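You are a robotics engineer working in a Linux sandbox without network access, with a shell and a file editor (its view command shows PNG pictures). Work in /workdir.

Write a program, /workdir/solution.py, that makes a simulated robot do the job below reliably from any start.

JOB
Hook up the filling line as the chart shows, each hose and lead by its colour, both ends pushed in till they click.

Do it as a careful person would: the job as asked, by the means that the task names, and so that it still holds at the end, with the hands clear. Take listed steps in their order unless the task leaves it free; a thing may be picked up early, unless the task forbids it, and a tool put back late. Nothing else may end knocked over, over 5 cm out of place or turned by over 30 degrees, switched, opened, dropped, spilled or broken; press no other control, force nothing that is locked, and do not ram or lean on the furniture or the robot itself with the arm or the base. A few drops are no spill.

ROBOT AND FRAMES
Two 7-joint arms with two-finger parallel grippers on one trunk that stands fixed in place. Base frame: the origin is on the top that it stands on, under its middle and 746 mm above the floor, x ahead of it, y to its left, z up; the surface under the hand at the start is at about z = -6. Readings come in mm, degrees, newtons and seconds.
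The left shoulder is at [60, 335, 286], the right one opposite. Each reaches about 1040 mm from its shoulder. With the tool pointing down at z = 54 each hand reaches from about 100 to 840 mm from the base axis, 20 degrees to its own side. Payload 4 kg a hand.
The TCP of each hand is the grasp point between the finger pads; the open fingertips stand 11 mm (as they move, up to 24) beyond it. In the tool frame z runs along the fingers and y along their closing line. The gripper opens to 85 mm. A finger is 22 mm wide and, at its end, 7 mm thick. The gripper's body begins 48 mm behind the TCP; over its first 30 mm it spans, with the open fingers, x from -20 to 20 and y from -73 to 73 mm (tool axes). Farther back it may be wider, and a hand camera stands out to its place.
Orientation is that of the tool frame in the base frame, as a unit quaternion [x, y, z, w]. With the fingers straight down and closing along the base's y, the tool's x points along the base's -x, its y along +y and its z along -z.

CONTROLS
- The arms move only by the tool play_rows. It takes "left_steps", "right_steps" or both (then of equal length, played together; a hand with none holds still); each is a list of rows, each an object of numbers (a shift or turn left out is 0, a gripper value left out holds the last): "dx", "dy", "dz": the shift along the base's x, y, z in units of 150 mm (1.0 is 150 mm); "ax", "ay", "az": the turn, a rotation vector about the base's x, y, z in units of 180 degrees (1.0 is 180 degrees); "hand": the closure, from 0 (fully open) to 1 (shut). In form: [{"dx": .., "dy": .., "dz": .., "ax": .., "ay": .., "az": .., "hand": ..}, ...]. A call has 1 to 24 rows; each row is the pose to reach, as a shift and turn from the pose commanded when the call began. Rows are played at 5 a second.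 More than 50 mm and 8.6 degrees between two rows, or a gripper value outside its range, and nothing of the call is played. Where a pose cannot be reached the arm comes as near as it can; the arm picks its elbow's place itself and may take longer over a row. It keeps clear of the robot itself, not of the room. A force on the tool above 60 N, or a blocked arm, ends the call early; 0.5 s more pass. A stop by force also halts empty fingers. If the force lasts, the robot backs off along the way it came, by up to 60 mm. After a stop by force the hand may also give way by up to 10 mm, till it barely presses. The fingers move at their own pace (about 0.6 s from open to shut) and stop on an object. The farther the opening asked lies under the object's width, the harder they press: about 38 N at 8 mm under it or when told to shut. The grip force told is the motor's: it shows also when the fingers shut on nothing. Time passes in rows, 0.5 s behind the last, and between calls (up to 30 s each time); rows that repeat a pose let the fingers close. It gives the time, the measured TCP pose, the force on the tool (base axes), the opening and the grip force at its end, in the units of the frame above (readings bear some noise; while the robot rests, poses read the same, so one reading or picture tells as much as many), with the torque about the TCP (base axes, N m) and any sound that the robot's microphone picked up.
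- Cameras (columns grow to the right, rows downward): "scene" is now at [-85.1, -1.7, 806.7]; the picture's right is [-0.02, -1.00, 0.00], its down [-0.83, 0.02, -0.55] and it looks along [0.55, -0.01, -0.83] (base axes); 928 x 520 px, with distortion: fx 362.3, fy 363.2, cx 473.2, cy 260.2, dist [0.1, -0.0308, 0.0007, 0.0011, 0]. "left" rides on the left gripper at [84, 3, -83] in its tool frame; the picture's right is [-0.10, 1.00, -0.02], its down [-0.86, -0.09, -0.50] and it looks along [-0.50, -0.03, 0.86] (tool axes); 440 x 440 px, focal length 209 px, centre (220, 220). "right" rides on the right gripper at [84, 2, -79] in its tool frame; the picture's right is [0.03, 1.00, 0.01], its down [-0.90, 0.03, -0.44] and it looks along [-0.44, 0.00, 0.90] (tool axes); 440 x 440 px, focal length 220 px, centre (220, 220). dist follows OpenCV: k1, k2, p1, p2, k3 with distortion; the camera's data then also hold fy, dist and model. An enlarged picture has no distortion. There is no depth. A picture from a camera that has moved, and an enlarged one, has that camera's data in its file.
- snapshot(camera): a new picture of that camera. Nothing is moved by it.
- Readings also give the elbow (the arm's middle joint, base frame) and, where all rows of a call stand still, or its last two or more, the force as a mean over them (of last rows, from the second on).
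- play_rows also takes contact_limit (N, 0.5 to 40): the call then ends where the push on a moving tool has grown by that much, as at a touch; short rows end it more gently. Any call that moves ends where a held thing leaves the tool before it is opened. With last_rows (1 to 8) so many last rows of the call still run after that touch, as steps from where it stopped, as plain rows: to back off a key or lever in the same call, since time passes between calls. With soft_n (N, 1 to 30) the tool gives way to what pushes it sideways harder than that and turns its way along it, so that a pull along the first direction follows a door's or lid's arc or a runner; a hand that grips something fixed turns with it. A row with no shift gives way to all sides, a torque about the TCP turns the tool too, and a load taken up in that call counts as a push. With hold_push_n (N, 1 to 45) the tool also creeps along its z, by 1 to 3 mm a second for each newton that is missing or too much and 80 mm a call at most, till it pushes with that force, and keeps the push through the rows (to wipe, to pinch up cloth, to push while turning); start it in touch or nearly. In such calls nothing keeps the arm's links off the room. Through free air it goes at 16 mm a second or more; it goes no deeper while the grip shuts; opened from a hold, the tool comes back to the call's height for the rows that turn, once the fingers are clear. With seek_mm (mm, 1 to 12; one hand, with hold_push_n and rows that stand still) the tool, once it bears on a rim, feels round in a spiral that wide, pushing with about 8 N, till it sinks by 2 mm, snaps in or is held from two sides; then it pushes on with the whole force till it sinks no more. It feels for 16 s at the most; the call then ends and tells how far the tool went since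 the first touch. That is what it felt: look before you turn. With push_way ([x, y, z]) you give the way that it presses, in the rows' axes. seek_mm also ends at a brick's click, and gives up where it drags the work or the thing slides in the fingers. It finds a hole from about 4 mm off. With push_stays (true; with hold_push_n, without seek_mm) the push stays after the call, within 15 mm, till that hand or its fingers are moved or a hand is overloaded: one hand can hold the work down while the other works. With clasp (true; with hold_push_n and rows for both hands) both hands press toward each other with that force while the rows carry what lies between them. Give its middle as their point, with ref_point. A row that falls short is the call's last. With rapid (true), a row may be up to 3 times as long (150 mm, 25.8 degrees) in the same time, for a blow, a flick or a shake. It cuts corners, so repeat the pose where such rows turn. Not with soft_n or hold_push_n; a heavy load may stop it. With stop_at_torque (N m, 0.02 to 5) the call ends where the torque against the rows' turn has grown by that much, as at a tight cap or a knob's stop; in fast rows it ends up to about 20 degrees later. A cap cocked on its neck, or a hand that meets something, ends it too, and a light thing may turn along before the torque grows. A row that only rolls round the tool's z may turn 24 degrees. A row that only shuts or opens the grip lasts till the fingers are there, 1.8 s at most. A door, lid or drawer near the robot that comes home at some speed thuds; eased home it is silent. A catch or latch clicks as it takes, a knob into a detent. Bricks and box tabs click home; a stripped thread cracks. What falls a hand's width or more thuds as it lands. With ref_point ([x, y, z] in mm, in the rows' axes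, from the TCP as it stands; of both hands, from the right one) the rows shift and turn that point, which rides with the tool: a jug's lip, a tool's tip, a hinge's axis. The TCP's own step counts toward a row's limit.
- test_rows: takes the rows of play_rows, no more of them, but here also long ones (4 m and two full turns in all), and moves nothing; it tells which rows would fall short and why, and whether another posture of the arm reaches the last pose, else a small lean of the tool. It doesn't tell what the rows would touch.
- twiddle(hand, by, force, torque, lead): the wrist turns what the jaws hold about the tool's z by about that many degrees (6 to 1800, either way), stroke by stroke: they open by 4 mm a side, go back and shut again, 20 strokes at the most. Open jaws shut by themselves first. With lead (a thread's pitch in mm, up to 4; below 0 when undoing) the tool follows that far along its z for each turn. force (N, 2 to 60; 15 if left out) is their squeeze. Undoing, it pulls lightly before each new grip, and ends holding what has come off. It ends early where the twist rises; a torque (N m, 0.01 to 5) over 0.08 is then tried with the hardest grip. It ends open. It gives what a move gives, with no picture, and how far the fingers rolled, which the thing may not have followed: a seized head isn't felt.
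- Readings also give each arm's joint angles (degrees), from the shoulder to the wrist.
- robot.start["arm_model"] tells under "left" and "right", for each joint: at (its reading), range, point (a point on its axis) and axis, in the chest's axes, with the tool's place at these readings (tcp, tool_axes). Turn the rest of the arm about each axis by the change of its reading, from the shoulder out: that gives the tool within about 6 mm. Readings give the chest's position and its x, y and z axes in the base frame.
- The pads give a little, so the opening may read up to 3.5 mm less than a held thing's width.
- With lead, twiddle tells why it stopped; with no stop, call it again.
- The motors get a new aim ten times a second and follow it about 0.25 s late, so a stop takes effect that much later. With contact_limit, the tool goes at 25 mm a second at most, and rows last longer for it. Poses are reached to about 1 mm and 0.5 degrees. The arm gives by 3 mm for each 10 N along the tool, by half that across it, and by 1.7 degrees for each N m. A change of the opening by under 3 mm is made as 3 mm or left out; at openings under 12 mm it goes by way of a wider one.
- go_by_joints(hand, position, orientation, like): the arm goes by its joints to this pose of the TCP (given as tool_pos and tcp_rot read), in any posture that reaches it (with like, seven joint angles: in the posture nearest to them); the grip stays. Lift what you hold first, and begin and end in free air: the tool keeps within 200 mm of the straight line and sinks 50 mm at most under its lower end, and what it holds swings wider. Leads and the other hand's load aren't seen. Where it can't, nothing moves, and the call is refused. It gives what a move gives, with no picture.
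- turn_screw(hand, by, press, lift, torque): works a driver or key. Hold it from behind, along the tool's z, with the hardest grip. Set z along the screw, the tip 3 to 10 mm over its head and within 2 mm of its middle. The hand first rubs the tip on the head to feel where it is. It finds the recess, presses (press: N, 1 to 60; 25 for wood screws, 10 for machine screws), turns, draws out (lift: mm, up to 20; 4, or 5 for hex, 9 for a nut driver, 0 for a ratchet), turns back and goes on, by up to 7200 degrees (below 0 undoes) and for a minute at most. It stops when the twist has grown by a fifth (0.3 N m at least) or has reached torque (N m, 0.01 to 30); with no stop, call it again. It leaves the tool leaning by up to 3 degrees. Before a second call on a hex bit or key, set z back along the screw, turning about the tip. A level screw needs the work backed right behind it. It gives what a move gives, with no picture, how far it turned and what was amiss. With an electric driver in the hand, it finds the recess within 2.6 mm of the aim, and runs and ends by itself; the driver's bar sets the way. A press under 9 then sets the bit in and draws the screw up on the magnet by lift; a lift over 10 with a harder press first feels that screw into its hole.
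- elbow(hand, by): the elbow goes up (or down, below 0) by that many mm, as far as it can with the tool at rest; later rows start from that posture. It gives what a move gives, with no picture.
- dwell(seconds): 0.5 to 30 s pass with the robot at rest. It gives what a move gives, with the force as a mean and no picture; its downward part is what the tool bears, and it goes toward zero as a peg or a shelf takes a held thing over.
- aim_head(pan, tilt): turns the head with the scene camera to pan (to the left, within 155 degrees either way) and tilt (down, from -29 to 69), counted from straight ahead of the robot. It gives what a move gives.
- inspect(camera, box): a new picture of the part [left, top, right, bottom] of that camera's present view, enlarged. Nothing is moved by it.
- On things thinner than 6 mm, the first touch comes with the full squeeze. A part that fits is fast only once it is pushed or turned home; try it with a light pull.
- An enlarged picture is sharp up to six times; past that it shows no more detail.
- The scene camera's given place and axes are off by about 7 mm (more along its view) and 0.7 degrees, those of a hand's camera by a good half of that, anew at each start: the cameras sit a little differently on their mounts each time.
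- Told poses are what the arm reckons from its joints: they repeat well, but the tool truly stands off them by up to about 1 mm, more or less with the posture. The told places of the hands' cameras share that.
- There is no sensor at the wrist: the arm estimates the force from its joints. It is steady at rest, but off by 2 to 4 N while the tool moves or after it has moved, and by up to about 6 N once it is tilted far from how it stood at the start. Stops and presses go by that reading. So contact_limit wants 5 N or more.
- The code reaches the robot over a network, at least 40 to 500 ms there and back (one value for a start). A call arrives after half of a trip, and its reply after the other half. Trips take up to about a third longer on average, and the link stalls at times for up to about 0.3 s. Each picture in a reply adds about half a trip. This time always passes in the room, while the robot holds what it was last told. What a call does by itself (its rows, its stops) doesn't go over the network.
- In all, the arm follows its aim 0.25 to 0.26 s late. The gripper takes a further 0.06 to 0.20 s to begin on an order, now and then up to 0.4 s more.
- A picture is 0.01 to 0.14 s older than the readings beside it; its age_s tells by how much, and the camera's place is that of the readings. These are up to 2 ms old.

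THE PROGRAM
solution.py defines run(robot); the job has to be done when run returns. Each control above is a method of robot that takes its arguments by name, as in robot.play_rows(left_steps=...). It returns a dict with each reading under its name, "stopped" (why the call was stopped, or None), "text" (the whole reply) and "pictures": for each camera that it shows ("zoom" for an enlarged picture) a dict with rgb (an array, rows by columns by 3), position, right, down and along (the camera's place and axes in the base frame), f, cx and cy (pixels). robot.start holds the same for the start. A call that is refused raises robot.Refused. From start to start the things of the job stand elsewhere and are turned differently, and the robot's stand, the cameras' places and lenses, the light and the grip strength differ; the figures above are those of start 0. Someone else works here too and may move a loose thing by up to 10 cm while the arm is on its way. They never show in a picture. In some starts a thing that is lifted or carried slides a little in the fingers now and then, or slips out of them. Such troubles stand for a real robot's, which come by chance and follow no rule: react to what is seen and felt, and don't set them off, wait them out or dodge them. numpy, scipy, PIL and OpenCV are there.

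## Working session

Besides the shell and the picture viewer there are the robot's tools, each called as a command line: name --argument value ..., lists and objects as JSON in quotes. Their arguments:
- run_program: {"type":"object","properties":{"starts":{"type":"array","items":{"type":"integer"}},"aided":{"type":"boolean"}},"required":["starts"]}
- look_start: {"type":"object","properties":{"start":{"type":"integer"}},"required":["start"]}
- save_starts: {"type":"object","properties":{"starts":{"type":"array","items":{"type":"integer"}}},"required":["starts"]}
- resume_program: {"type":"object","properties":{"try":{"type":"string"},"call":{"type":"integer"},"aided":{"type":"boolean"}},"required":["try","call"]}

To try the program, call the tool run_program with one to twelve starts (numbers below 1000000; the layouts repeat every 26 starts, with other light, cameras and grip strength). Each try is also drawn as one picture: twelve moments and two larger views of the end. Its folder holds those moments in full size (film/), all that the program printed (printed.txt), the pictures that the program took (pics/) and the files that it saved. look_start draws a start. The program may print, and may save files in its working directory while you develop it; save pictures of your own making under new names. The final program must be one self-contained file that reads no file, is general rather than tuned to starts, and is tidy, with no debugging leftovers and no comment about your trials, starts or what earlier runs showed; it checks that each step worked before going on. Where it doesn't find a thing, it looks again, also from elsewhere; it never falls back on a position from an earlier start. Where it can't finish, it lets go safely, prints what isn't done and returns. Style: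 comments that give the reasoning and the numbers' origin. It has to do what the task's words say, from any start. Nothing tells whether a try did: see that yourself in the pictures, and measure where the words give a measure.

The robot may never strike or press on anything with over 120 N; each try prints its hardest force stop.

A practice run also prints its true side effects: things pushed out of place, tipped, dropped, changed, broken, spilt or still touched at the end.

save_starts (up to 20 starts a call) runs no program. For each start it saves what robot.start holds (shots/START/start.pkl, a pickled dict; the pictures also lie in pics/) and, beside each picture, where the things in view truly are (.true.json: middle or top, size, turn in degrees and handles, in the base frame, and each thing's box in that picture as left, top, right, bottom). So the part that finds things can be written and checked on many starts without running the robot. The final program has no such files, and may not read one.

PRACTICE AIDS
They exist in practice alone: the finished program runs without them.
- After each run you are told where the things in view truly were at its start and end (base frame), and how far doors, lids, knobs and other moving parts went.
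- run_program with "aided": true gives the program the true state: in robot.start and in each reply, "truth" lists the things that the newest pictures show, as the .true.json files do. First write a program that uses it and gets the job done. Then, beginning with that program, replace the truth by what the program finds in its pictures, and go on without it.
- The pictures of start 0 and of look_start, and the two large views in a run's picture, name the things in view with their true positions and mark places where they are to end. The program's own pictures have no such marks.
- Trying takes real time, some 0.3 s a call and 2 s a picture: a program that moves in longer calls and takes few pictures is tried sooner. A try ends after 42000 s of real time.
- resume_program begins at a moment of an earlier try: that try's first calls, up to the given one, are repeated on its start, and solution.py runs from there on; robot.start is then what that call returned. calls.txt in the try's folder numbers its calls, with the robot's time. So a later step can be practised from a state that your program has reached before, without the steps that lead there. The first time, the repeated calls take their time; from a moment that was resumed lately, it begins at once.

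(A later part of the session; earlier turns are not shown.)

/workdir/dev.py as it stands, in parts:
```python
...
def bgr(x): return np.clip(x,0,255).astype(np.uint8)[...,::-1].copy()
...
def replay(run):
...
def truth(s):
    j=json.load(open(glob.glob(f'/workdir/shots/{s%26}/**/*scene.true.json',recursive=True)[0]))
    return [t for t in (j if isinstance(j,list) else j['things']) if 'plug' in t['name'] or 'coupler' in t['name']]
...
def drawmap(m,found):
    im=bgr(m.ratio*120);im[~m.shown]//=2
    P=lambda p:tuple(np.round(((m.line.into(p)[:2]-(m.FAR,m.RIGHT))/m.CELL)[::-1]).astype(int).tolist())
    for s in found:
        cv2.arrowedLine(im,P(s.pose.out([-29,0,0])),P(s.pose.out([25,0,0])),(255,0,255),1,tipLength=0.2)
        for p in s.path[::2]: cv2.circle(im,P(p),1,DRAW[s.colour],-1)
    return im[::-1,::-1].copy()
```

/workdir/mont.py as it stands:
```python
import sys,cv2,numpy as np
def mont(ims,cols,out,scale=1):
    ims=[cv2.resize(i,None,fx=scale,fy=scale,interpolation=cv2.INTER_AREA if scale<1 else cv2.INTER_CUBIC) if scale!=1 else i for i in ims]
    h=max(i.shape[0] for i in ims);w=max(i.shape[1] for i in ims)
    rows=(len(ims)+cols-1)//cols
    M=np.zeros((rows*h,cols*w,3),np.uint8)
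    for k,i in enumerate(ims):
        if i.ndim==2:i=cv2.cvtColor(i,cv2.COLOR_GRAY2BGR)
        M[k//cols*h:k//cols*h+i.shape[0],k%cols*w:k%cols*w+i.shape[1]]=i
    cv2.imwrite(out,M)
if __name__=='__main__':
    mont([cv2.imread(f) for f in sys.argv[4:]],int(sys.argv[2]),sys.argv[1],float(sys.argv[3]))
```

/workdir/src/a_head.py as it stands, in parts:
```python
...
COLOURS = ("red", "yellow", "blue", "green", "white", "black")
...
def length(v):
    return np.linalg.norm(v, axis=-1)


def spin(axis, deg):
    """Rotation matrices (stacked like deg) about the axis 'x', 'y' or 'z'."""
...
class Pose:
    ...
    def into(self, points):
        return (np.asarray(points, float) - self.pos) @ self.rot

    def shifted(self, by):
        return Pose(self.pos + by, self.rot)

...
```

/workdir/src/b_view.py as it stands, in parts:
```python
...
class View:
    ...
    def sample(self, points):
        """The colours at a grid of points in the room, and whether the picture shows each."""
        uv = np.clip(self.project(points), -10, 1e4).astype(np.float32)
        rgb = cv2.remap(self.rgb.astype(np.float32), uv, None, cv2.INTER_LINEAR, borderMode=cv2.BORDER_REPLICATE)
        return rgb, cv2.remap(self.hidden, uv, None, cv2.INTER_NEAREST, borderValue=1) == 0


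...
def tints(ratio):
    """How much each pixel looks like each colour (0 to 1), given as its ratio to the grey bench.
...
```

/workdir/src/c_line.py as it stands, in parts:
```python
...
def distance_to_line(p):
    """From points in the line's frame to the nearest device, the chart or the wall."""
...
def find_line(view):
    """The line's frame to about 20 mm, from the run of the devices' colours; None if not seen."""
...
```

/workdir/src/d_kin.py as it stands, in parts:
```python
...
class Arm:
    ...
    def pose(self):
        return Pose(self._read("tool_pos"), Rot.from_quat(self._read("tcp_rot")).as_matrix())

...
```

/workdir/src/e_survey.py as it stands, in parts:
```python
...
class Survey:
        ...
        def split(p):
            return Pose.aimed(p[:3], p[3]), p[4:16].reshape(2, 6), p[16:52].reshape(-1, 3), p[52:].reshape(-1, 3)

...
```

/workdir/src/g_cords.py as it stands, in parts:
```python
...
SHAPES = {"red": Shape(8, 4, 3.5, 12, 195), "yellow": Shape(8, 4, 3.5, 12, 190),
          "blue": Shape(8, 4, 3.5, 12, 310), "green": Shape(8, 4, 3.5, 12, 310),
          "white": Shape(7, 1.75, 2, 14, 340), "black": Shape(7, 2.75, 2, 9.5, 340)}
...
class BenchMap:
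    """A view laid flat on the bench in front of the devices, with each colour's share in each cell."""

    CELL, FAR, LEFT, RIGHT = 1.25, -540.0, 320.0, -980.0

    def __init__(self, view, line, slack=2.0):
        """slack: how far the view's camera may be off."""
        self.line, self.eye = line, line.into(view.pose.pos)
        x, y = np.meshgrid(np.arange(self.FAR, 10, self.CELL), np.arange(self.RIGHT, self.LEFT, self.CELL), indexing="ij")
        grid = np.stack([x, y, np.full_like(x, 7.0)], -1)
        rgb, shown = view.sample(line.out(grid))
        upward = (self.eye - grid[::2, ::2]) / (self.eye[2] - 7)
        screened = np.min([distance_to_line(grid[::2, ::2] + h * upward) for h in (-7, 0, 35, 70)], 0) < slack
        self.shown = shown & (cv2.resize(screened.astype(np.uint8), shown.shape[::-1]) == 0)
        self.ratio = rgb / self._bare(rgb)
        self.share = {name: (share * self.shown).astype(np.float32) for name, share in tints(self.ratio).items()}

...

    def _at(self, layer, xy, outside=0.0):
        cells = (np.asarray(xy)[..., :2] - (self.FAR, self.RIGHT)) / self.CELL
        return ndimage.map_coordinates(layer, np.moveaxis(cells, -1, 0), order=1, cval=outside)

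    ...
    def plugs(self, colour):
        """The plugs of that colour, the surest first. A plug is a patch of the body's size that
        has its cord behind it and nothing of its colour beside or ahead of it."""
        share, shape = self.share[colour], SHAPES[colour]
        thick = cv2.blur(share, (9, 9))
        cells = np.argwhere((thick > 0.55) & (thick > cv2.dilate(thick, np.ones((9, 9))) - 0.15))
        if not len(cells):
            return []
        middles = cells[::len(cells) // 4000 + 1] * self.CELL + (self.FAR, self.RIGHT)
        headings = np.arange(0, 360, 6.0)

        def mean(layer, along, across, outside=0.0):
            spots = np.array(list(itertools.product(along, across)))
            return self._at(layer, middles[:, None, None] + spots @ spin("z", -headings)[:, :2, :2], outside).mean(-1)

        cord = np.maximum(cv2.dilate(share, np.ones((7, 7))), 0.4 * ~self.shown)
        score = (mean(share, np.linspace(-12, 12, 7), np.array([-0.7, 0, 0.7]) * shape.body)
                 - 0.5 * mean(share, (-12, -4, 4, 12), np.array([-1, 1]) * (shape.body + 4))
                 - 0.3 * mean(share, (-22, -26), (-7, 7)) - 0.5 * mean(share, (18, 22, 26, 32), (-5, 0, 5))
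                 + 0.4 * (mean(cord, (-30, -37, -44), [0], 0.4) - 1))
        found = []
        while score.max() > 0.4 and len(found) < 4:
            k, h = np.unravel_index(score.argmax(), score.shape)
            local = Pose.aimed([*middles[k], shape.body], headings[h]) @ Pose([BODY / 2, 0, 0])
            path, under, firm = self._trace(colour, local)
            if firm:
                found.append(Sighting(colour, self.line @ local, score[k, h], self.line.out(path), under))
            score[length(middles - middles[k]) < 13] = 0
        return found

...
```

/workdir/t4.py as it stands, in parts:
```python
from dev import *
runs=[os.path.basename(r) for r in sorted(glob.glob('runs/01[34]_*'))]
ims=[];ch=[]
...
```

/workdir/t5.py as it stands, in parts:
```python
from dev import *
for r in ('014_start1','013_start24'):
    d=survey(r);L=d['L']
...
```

```bash
cd /workdir && python3 - <<'E'
s=open('src/g_cords.py').read()
a=s.index("    def __init__(self, view, line");b=s.index("    def _at(")
s=s[:a]+'''    def __init__(self, views, line, slack=2.0):
        """The views share one camera place, which may be off by slack."""
        self.line, eye = line, line.into(views[0].pose.pos)
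        x, y = np.meshgrid(np.arange(self.FAR, 10, self.CELL), np.arange(self.RIGHT, self.LEFT, self.CELL), indexing="ij")
        grid = np.stack([x, y, np.full_like(x, 7.0)], -1)
        upward = (eye - grid[::2, ::2]) / (eye[2] - 7)
        screened = np.min([distance_to_line(grid[::2, ::2] + h * upward) for h in (-7, 0, 35, 70)], 0) < slack
        on_bench = cv2.resize(screened.astype(np.uint8), x.shape[::-1]) == 0
        self.shown, self.ratio = np.zeros(x.shape, bool), np.ones(grid.shape, np.float32)
        for view in views:
            rgb, shown = view.sample(line.out(grid))
            shown &= on_bench
            if shown.any():
                self.ratio[shown] = (rgb / self._bare(rgb, shown))[shown]
                self.shown |= shown
        self.share = {name: share.astype(np.float32) for name, share in tints(self.ratio).items()}

    @staticmethod
    def _bare(rgb, shown):
        """The bare bench's colour at each cell, with its soft shadows: a median over 55 mm."""
        nearest = ndimage.distance_transform_edt(~shown[::3, ::3], return_distances=False, return_indices=True)
        # What isn't shown is filled by mirroring, so that a cord along its rim doesn't spread.
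        mirrored = np.clip(2 * nearest - np.indices(nearest.shape[1:]), 0, np.array(nearest.shape[1:])[:, None, None] - 1)
        small = rgb[::3, ::3][tuple(nearest)][tuple(mirrored)]
        bare = cv2.medianBlur(small.astype(np.uint8), 15).astype(np.float32)
        return np.maximum(cv2.resize(cv2.blur(bare, (5, 5)), rgb.shape[1::-1]), 8.0)

'''+s[b:]
s=s.replace('"""A view laid flat','"""Views laid flat')
a=s.index("        def mean(layer");b=s.index("        found = []")
s=s[:a]+'''        def probe(layer, along, across, outside=0.0):
            spots = np.stack(np.meshgrid(along, across, indexing="ij"), -1) @ spin("z", -headings)[:, None, :2, :2]
            return self._at(layer, middles[:, None, None, None] + spots, outside)

        cord = np.maximum(cv2.dilate(share, np.ones((7, 7))), 0.4 * ~self.shown)
        sides = np.array([-1, 1])
        score = (probe(share, np.linspace(-11, 13, 7), 0.65 * shape.body * sides).min(-1).mean(-1)
                 - 0.6 * probe(share, (-12, -4, 4, 12), (shape.body + 4) * sides).mean((-1, -2))
                 - 0.3 * probe(share, (-22, -26), 7 * sides).mean((-1, -2))
                 - 0.6 * probe(share, (18, 22, 26, 32), (-4, 0, 4)).max(-1).mean(-1)
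                 - 0.4 * (1 - probe(cord, (-30, -37, -44), [0], 0.4).mean((-1, -2))))
'''+s[b:]
s=s.replace("score.max() > 0.4 and","score.max() > 0.45 and").replace("middles[k]) < 13]","middles[k]) < 15]")
open('src/g_cords.py','w').write(s)
E
cat > t6.py <<'E'
from dev import *
runs=[os.path.basename(r) for r in sorted(glob.glob('runs/01[34]_*'))]
ims=[]
for r in runs:
    rig,out,view=replay(r);L=rig.line
    L0=find_line(view(0));mid=np.array([0,-350,40.]);e=rig.head.pose.pos
    a=L0.out(mid);b=L.out(mid);a=e+(a-e)*(b[2]-e[2])/(a[2]-e[2]);sh=b-a
    T=truth(int(r.split('start')[1]));txt=[];t=time.time();E=[]
    vs=[view(2),view(3)]
    for v in vs: v.pose=v.pose.shifted(sh)
    m=BenchMap(vs,L,4)
    found=[s for c in COLOURS for s in m.plugs(c)]
    for s in found:
        c=s.pose.out([(SHAPES[s.colour].nose-36)/2,0,0]);d=[(c-x['centre'])@L.rot for x in T if x['name'].startswith(s.colour)]
        E+=[x for x in d if length(x)<30]
        txt.append(f"{s.colour[:3]}{s.score*100:.0f}"+''.join('<'+u[:3] for u in s.under))
    print(r[4:],np.mean(E,0)[:2].round(),len(found),' '.join(txt));ims.append(drawmap(m,found))
mont(ims[:8],2,'v/a.png',0.9);mont(ims[8:],2,'v/b.png',0.9)
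E
python3 t6.py
```

```text
start10 [-9.  1.] 11 red100 red94 yel99 yel92 blu100<whi blu76 gre100 gre100 whi92 bla92 bla76
start24 [ 1. -3.] 10 red100 red100 yel100 yel100 blu100 blu100 gre100 whi99 whi98 bla96<whi
start0 [-10.  -1.] 12 red100 red97 yel99<bla<blu yel91<bla<blu blu100 blu96 gre100 gre100 whi93 whi91 bla73 bla67
start1 [-3. -4.] 11 red100<yel red100<yel yel100 yel100 blu100 blu100 gre100 whi100 whi100 bla99 bla95
start11 [-2. -5.] 12 red100 red100 yel100<red yel100<red blu100 blu100 gre100 gre99 whi89 whi71 bla91 bla89
start12 [  1. -10.] 11 red100<yel red100 yel100 yel99 blu100 blu100 gre100 whi99<bla whi95<bla bla100 bla88
start13 [-2. -1.] 10 red100 red98 yel100 yel96 blu100 blu100 gre100 whi100<bla whi98<bla bla87<whi
start14 [-8. -9.] 11 red98 red95 yel98 yel87 blu100 blu76 gre100 gre100 whi62 bla86<whi bla58<whi
start17 [-2. -2.] 12 red100 red99 yel100 yel100 blu100 blu100 gre100 gre99 whi100 whi100 bla71<whi bla71<whi
start21 [ -4. -15.] 13 red100 red100 yel100 yel100 blu100 blu100 gre100 gre100 whi97 whi95 bla98<whi bla94<whi bla51
start22 [-2. -1.] 12 red100 red100 yel100 yel100 blu100 blu90 gre100 gre100 whi81 whi70 bla94<whi bla94<whi
start25 [-2. -3.] 10 red100 red100 yel100 yel100 blu100 blu100 gre100 gre100 whi100 whi98
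start4 [-9.  2.] 10 red99 red90 yel97 yel92 blu98 blu84 gre100 whi99 whi93 bla74
start5 [ 1. -1.] 11 red100 red98 yel100 yel100 blu100<yel blu100<yel gre100 whi96 whi95 bla89 bla89
```

View /workdir/v/a.png

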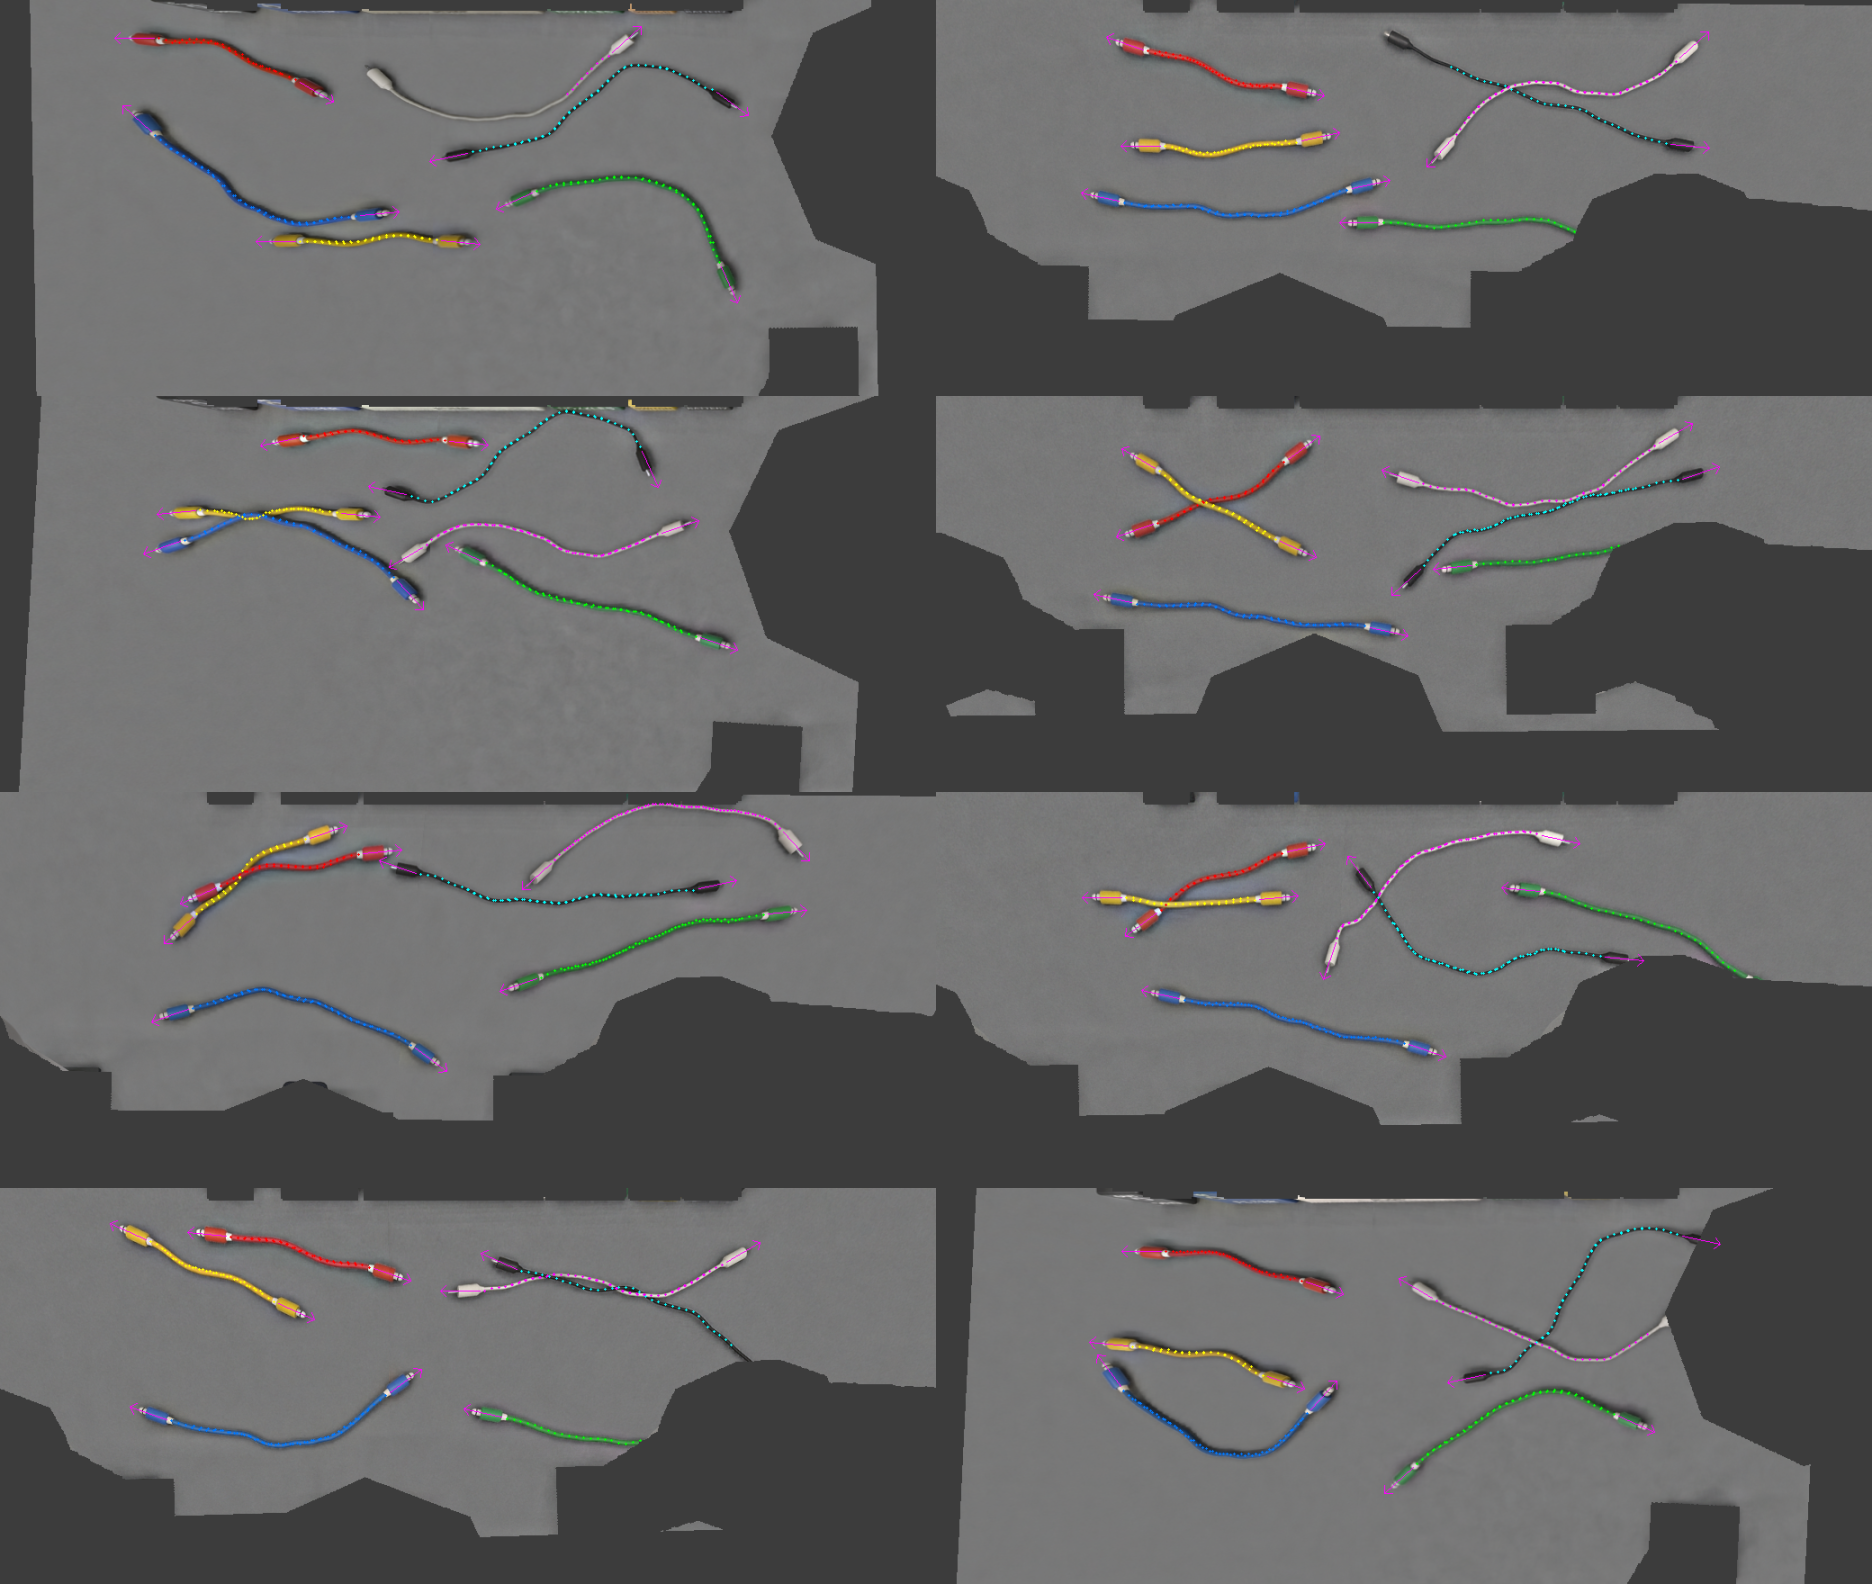

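```bash
cd /workdir && cat > t7.py <<'E'
from dev import *
ims=[]
for r in ('013_start10','013_start24','014_start25','014_start4','014_start17','014_start21'):
    rig,out,view=replay(r);L=rig.line
    m=BenchMap([view(2),view(3)],L,4)
    a=bgr(m.ratio*120);b=bgr(np.stack([m.share['black'],m.share['white'],m.share['blue']+m.share['green']],-1)*255)
    ims+= [a[::-1,::-1][:300,380:940].copy(),b[::-1,::-1][:300,380:940].copy()]
    v=m.ratio.mean(-1);d=cv2.erode((v<0.62).astype(np.uint8),np.ones((7,7)))>0;d&=np.ptp(m.ratio,axis=-1)<0.3
    w=cv2.erode((m.ratio.min(-1)>1.1).astype(np.uint8),np.ones((5,5)))>0
    print(r,np.percentile(m.ratio[d],[10,50,90],axis=0).round(2).tolist(),np.percentile(m.ratio[w].min(-1),[10,50,90]))
mont(ims,4,'v/a.png',0.85)
E
python3 t7.py
```

```text
013_start10 [[0.25, 0.24, 0.22], [0.33, 0.36, 0.34], [0.55, 0.55, 0.54]] [1.41 1.6  1.74]
013_start24 [[0.23, 0.24, 0.25], [0.37, 0.37, 0.38], [0.44, 0.46, 0.45]] [1.23 1.34 1.78]Traceback (most recent call last):
  File "/workdir/t7.py", line 10, in <module>
    print(r,np.percentile(m.ratio[d],[10,50,90],axis=0).round(2).tolist(),np.percentile(m.ratio[w].min(-1),[10,50,90]))
            ~~~~~~~~~~~~~^^^^^^^^^^^^^^^^^^^^^^^^^^^^^^
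    return _quantile_unchecked(
        a, q, axis, out, overwrite_input, method, keepdims, weights)
    return _ureduce(a,
                    func=_quantile_ureduce_func,
    ...<5 lines>...
                    overwrite_input=overwrite_input,
                    method=method)
    r = func(a, **kwargs)
    result = _quantile(arr,
                       quantiles=q,
    ...<2 lines>...
                       out=out,
                       weights=wgt)
    slices_having_nans = np.isnan(arr[-1, ...])
                                  ~~~^^^^^^^^^
IndexError: index -1 is out of bounds for axis 0 with size 0
```

View /workdir/v/a.png

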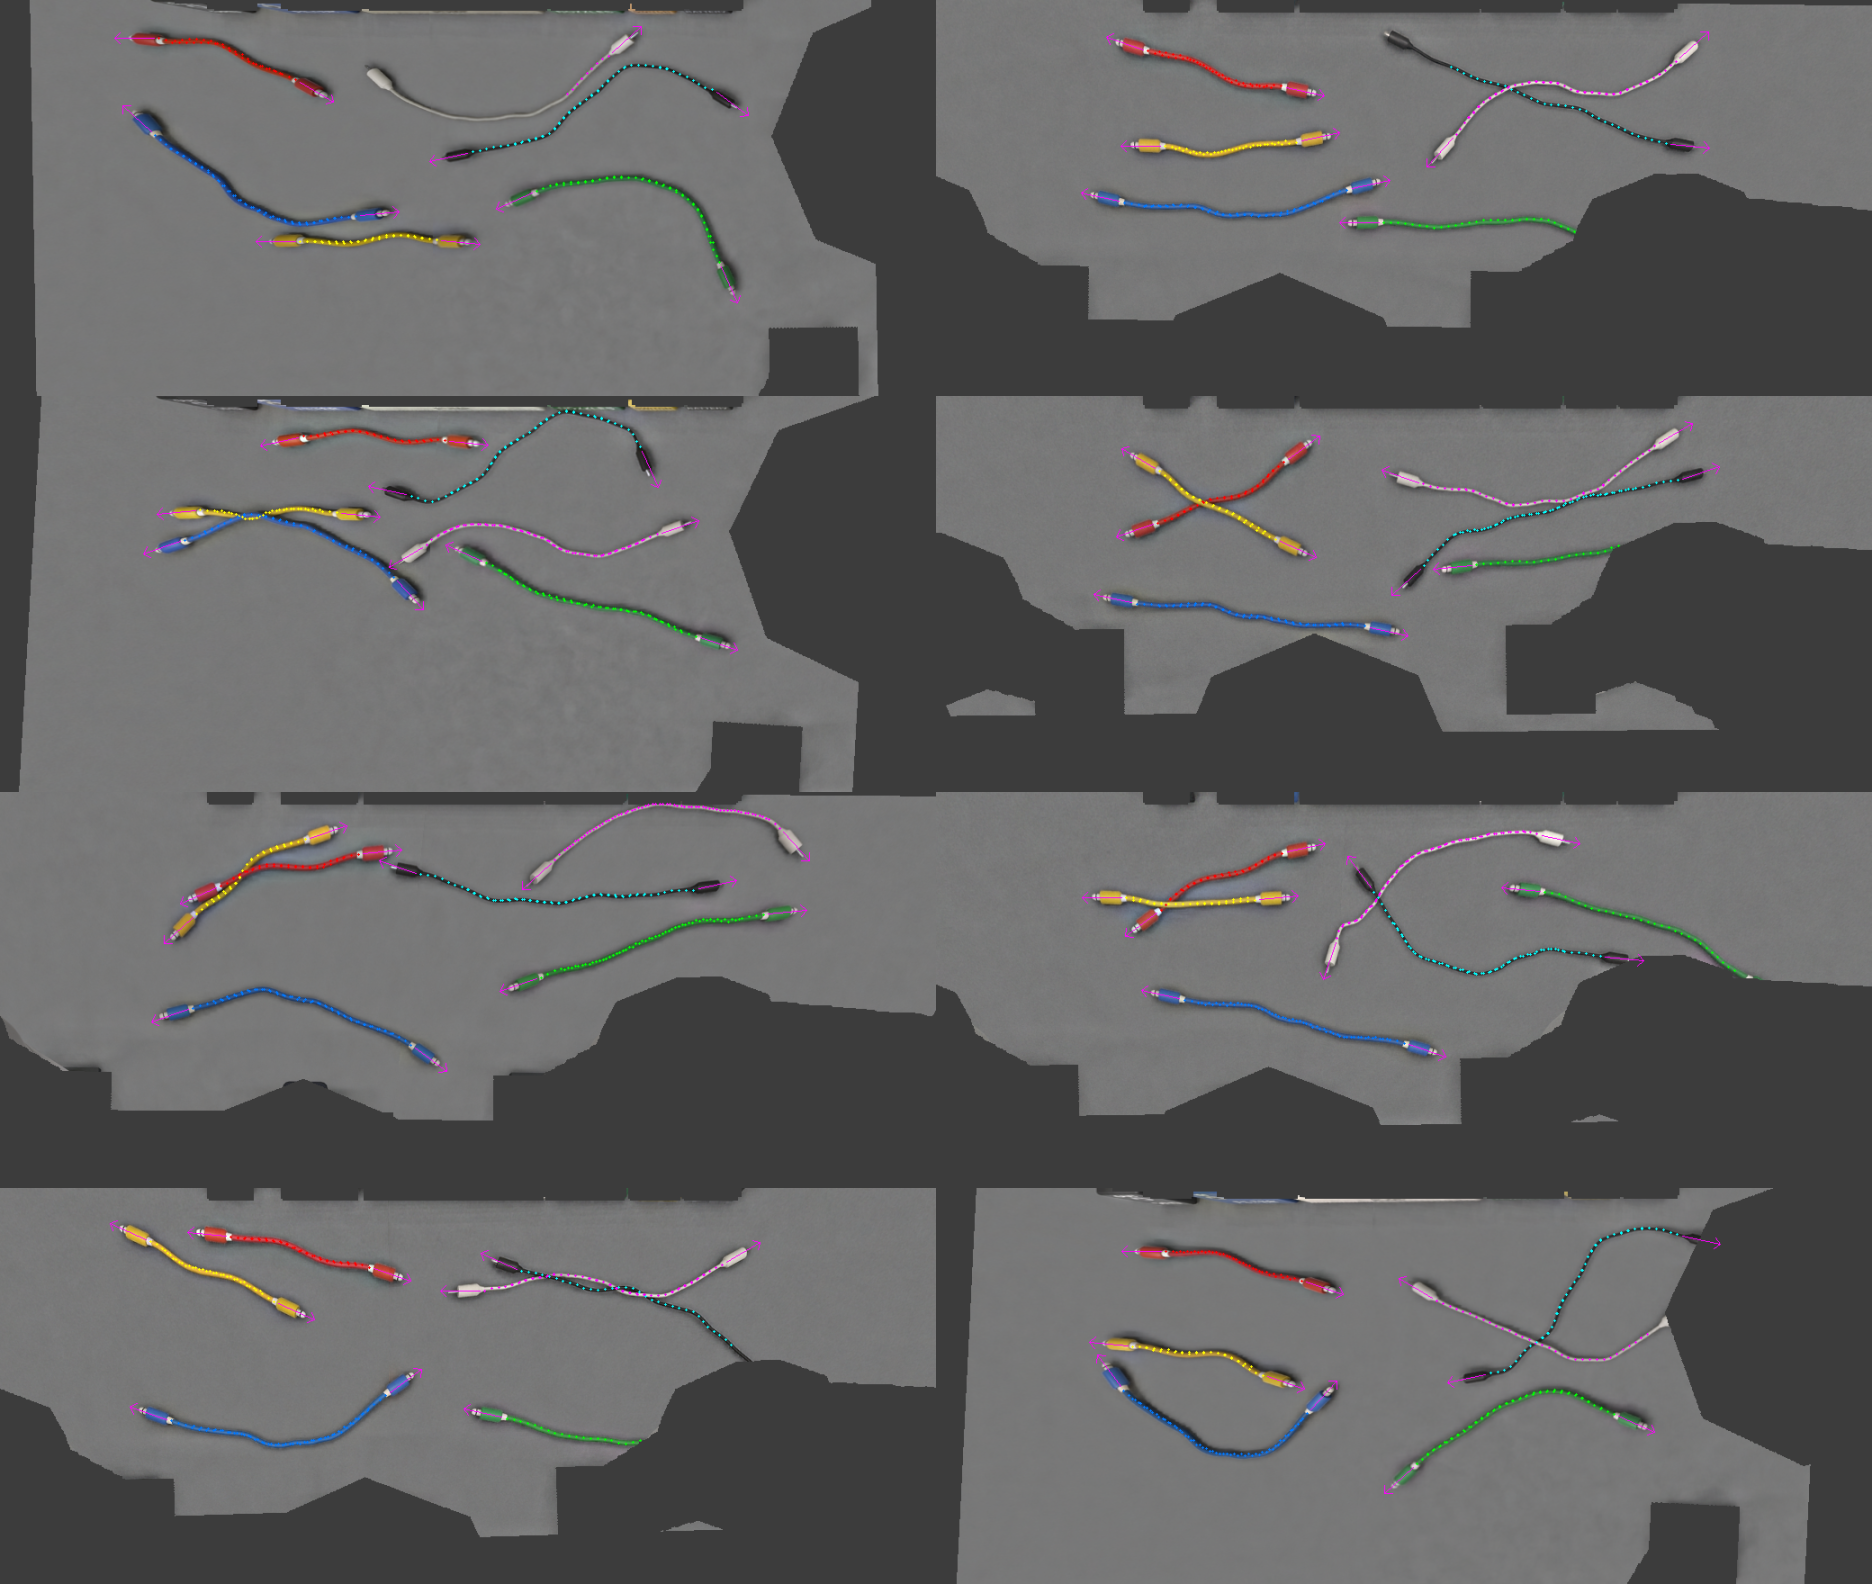

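```bash
cd /workdir && rm -f v/a.png && cat > t7.py <<'E'
from dev import *
ims=[]
for r in ('013_start24','014_start25','014_start4','014_start17'):
    rig,out,view=replay(r);L=rig.line
    m=BenchMap([view(2),view(3)],L,4)
    a=bgr(m.ratio*120);b=bgr(np.stack([m.share['black'],m.share['white'],m.share['blue']+m.share['green']],-1)*255)
    ims+= [a[::-1,::-1][:260,400:880].copy(),b[::-1,::-1][:260,400:880].copy()]
mont(ims,4,'v/a.png',1)
E
python3 t7.py
```

```text
(no output)
```

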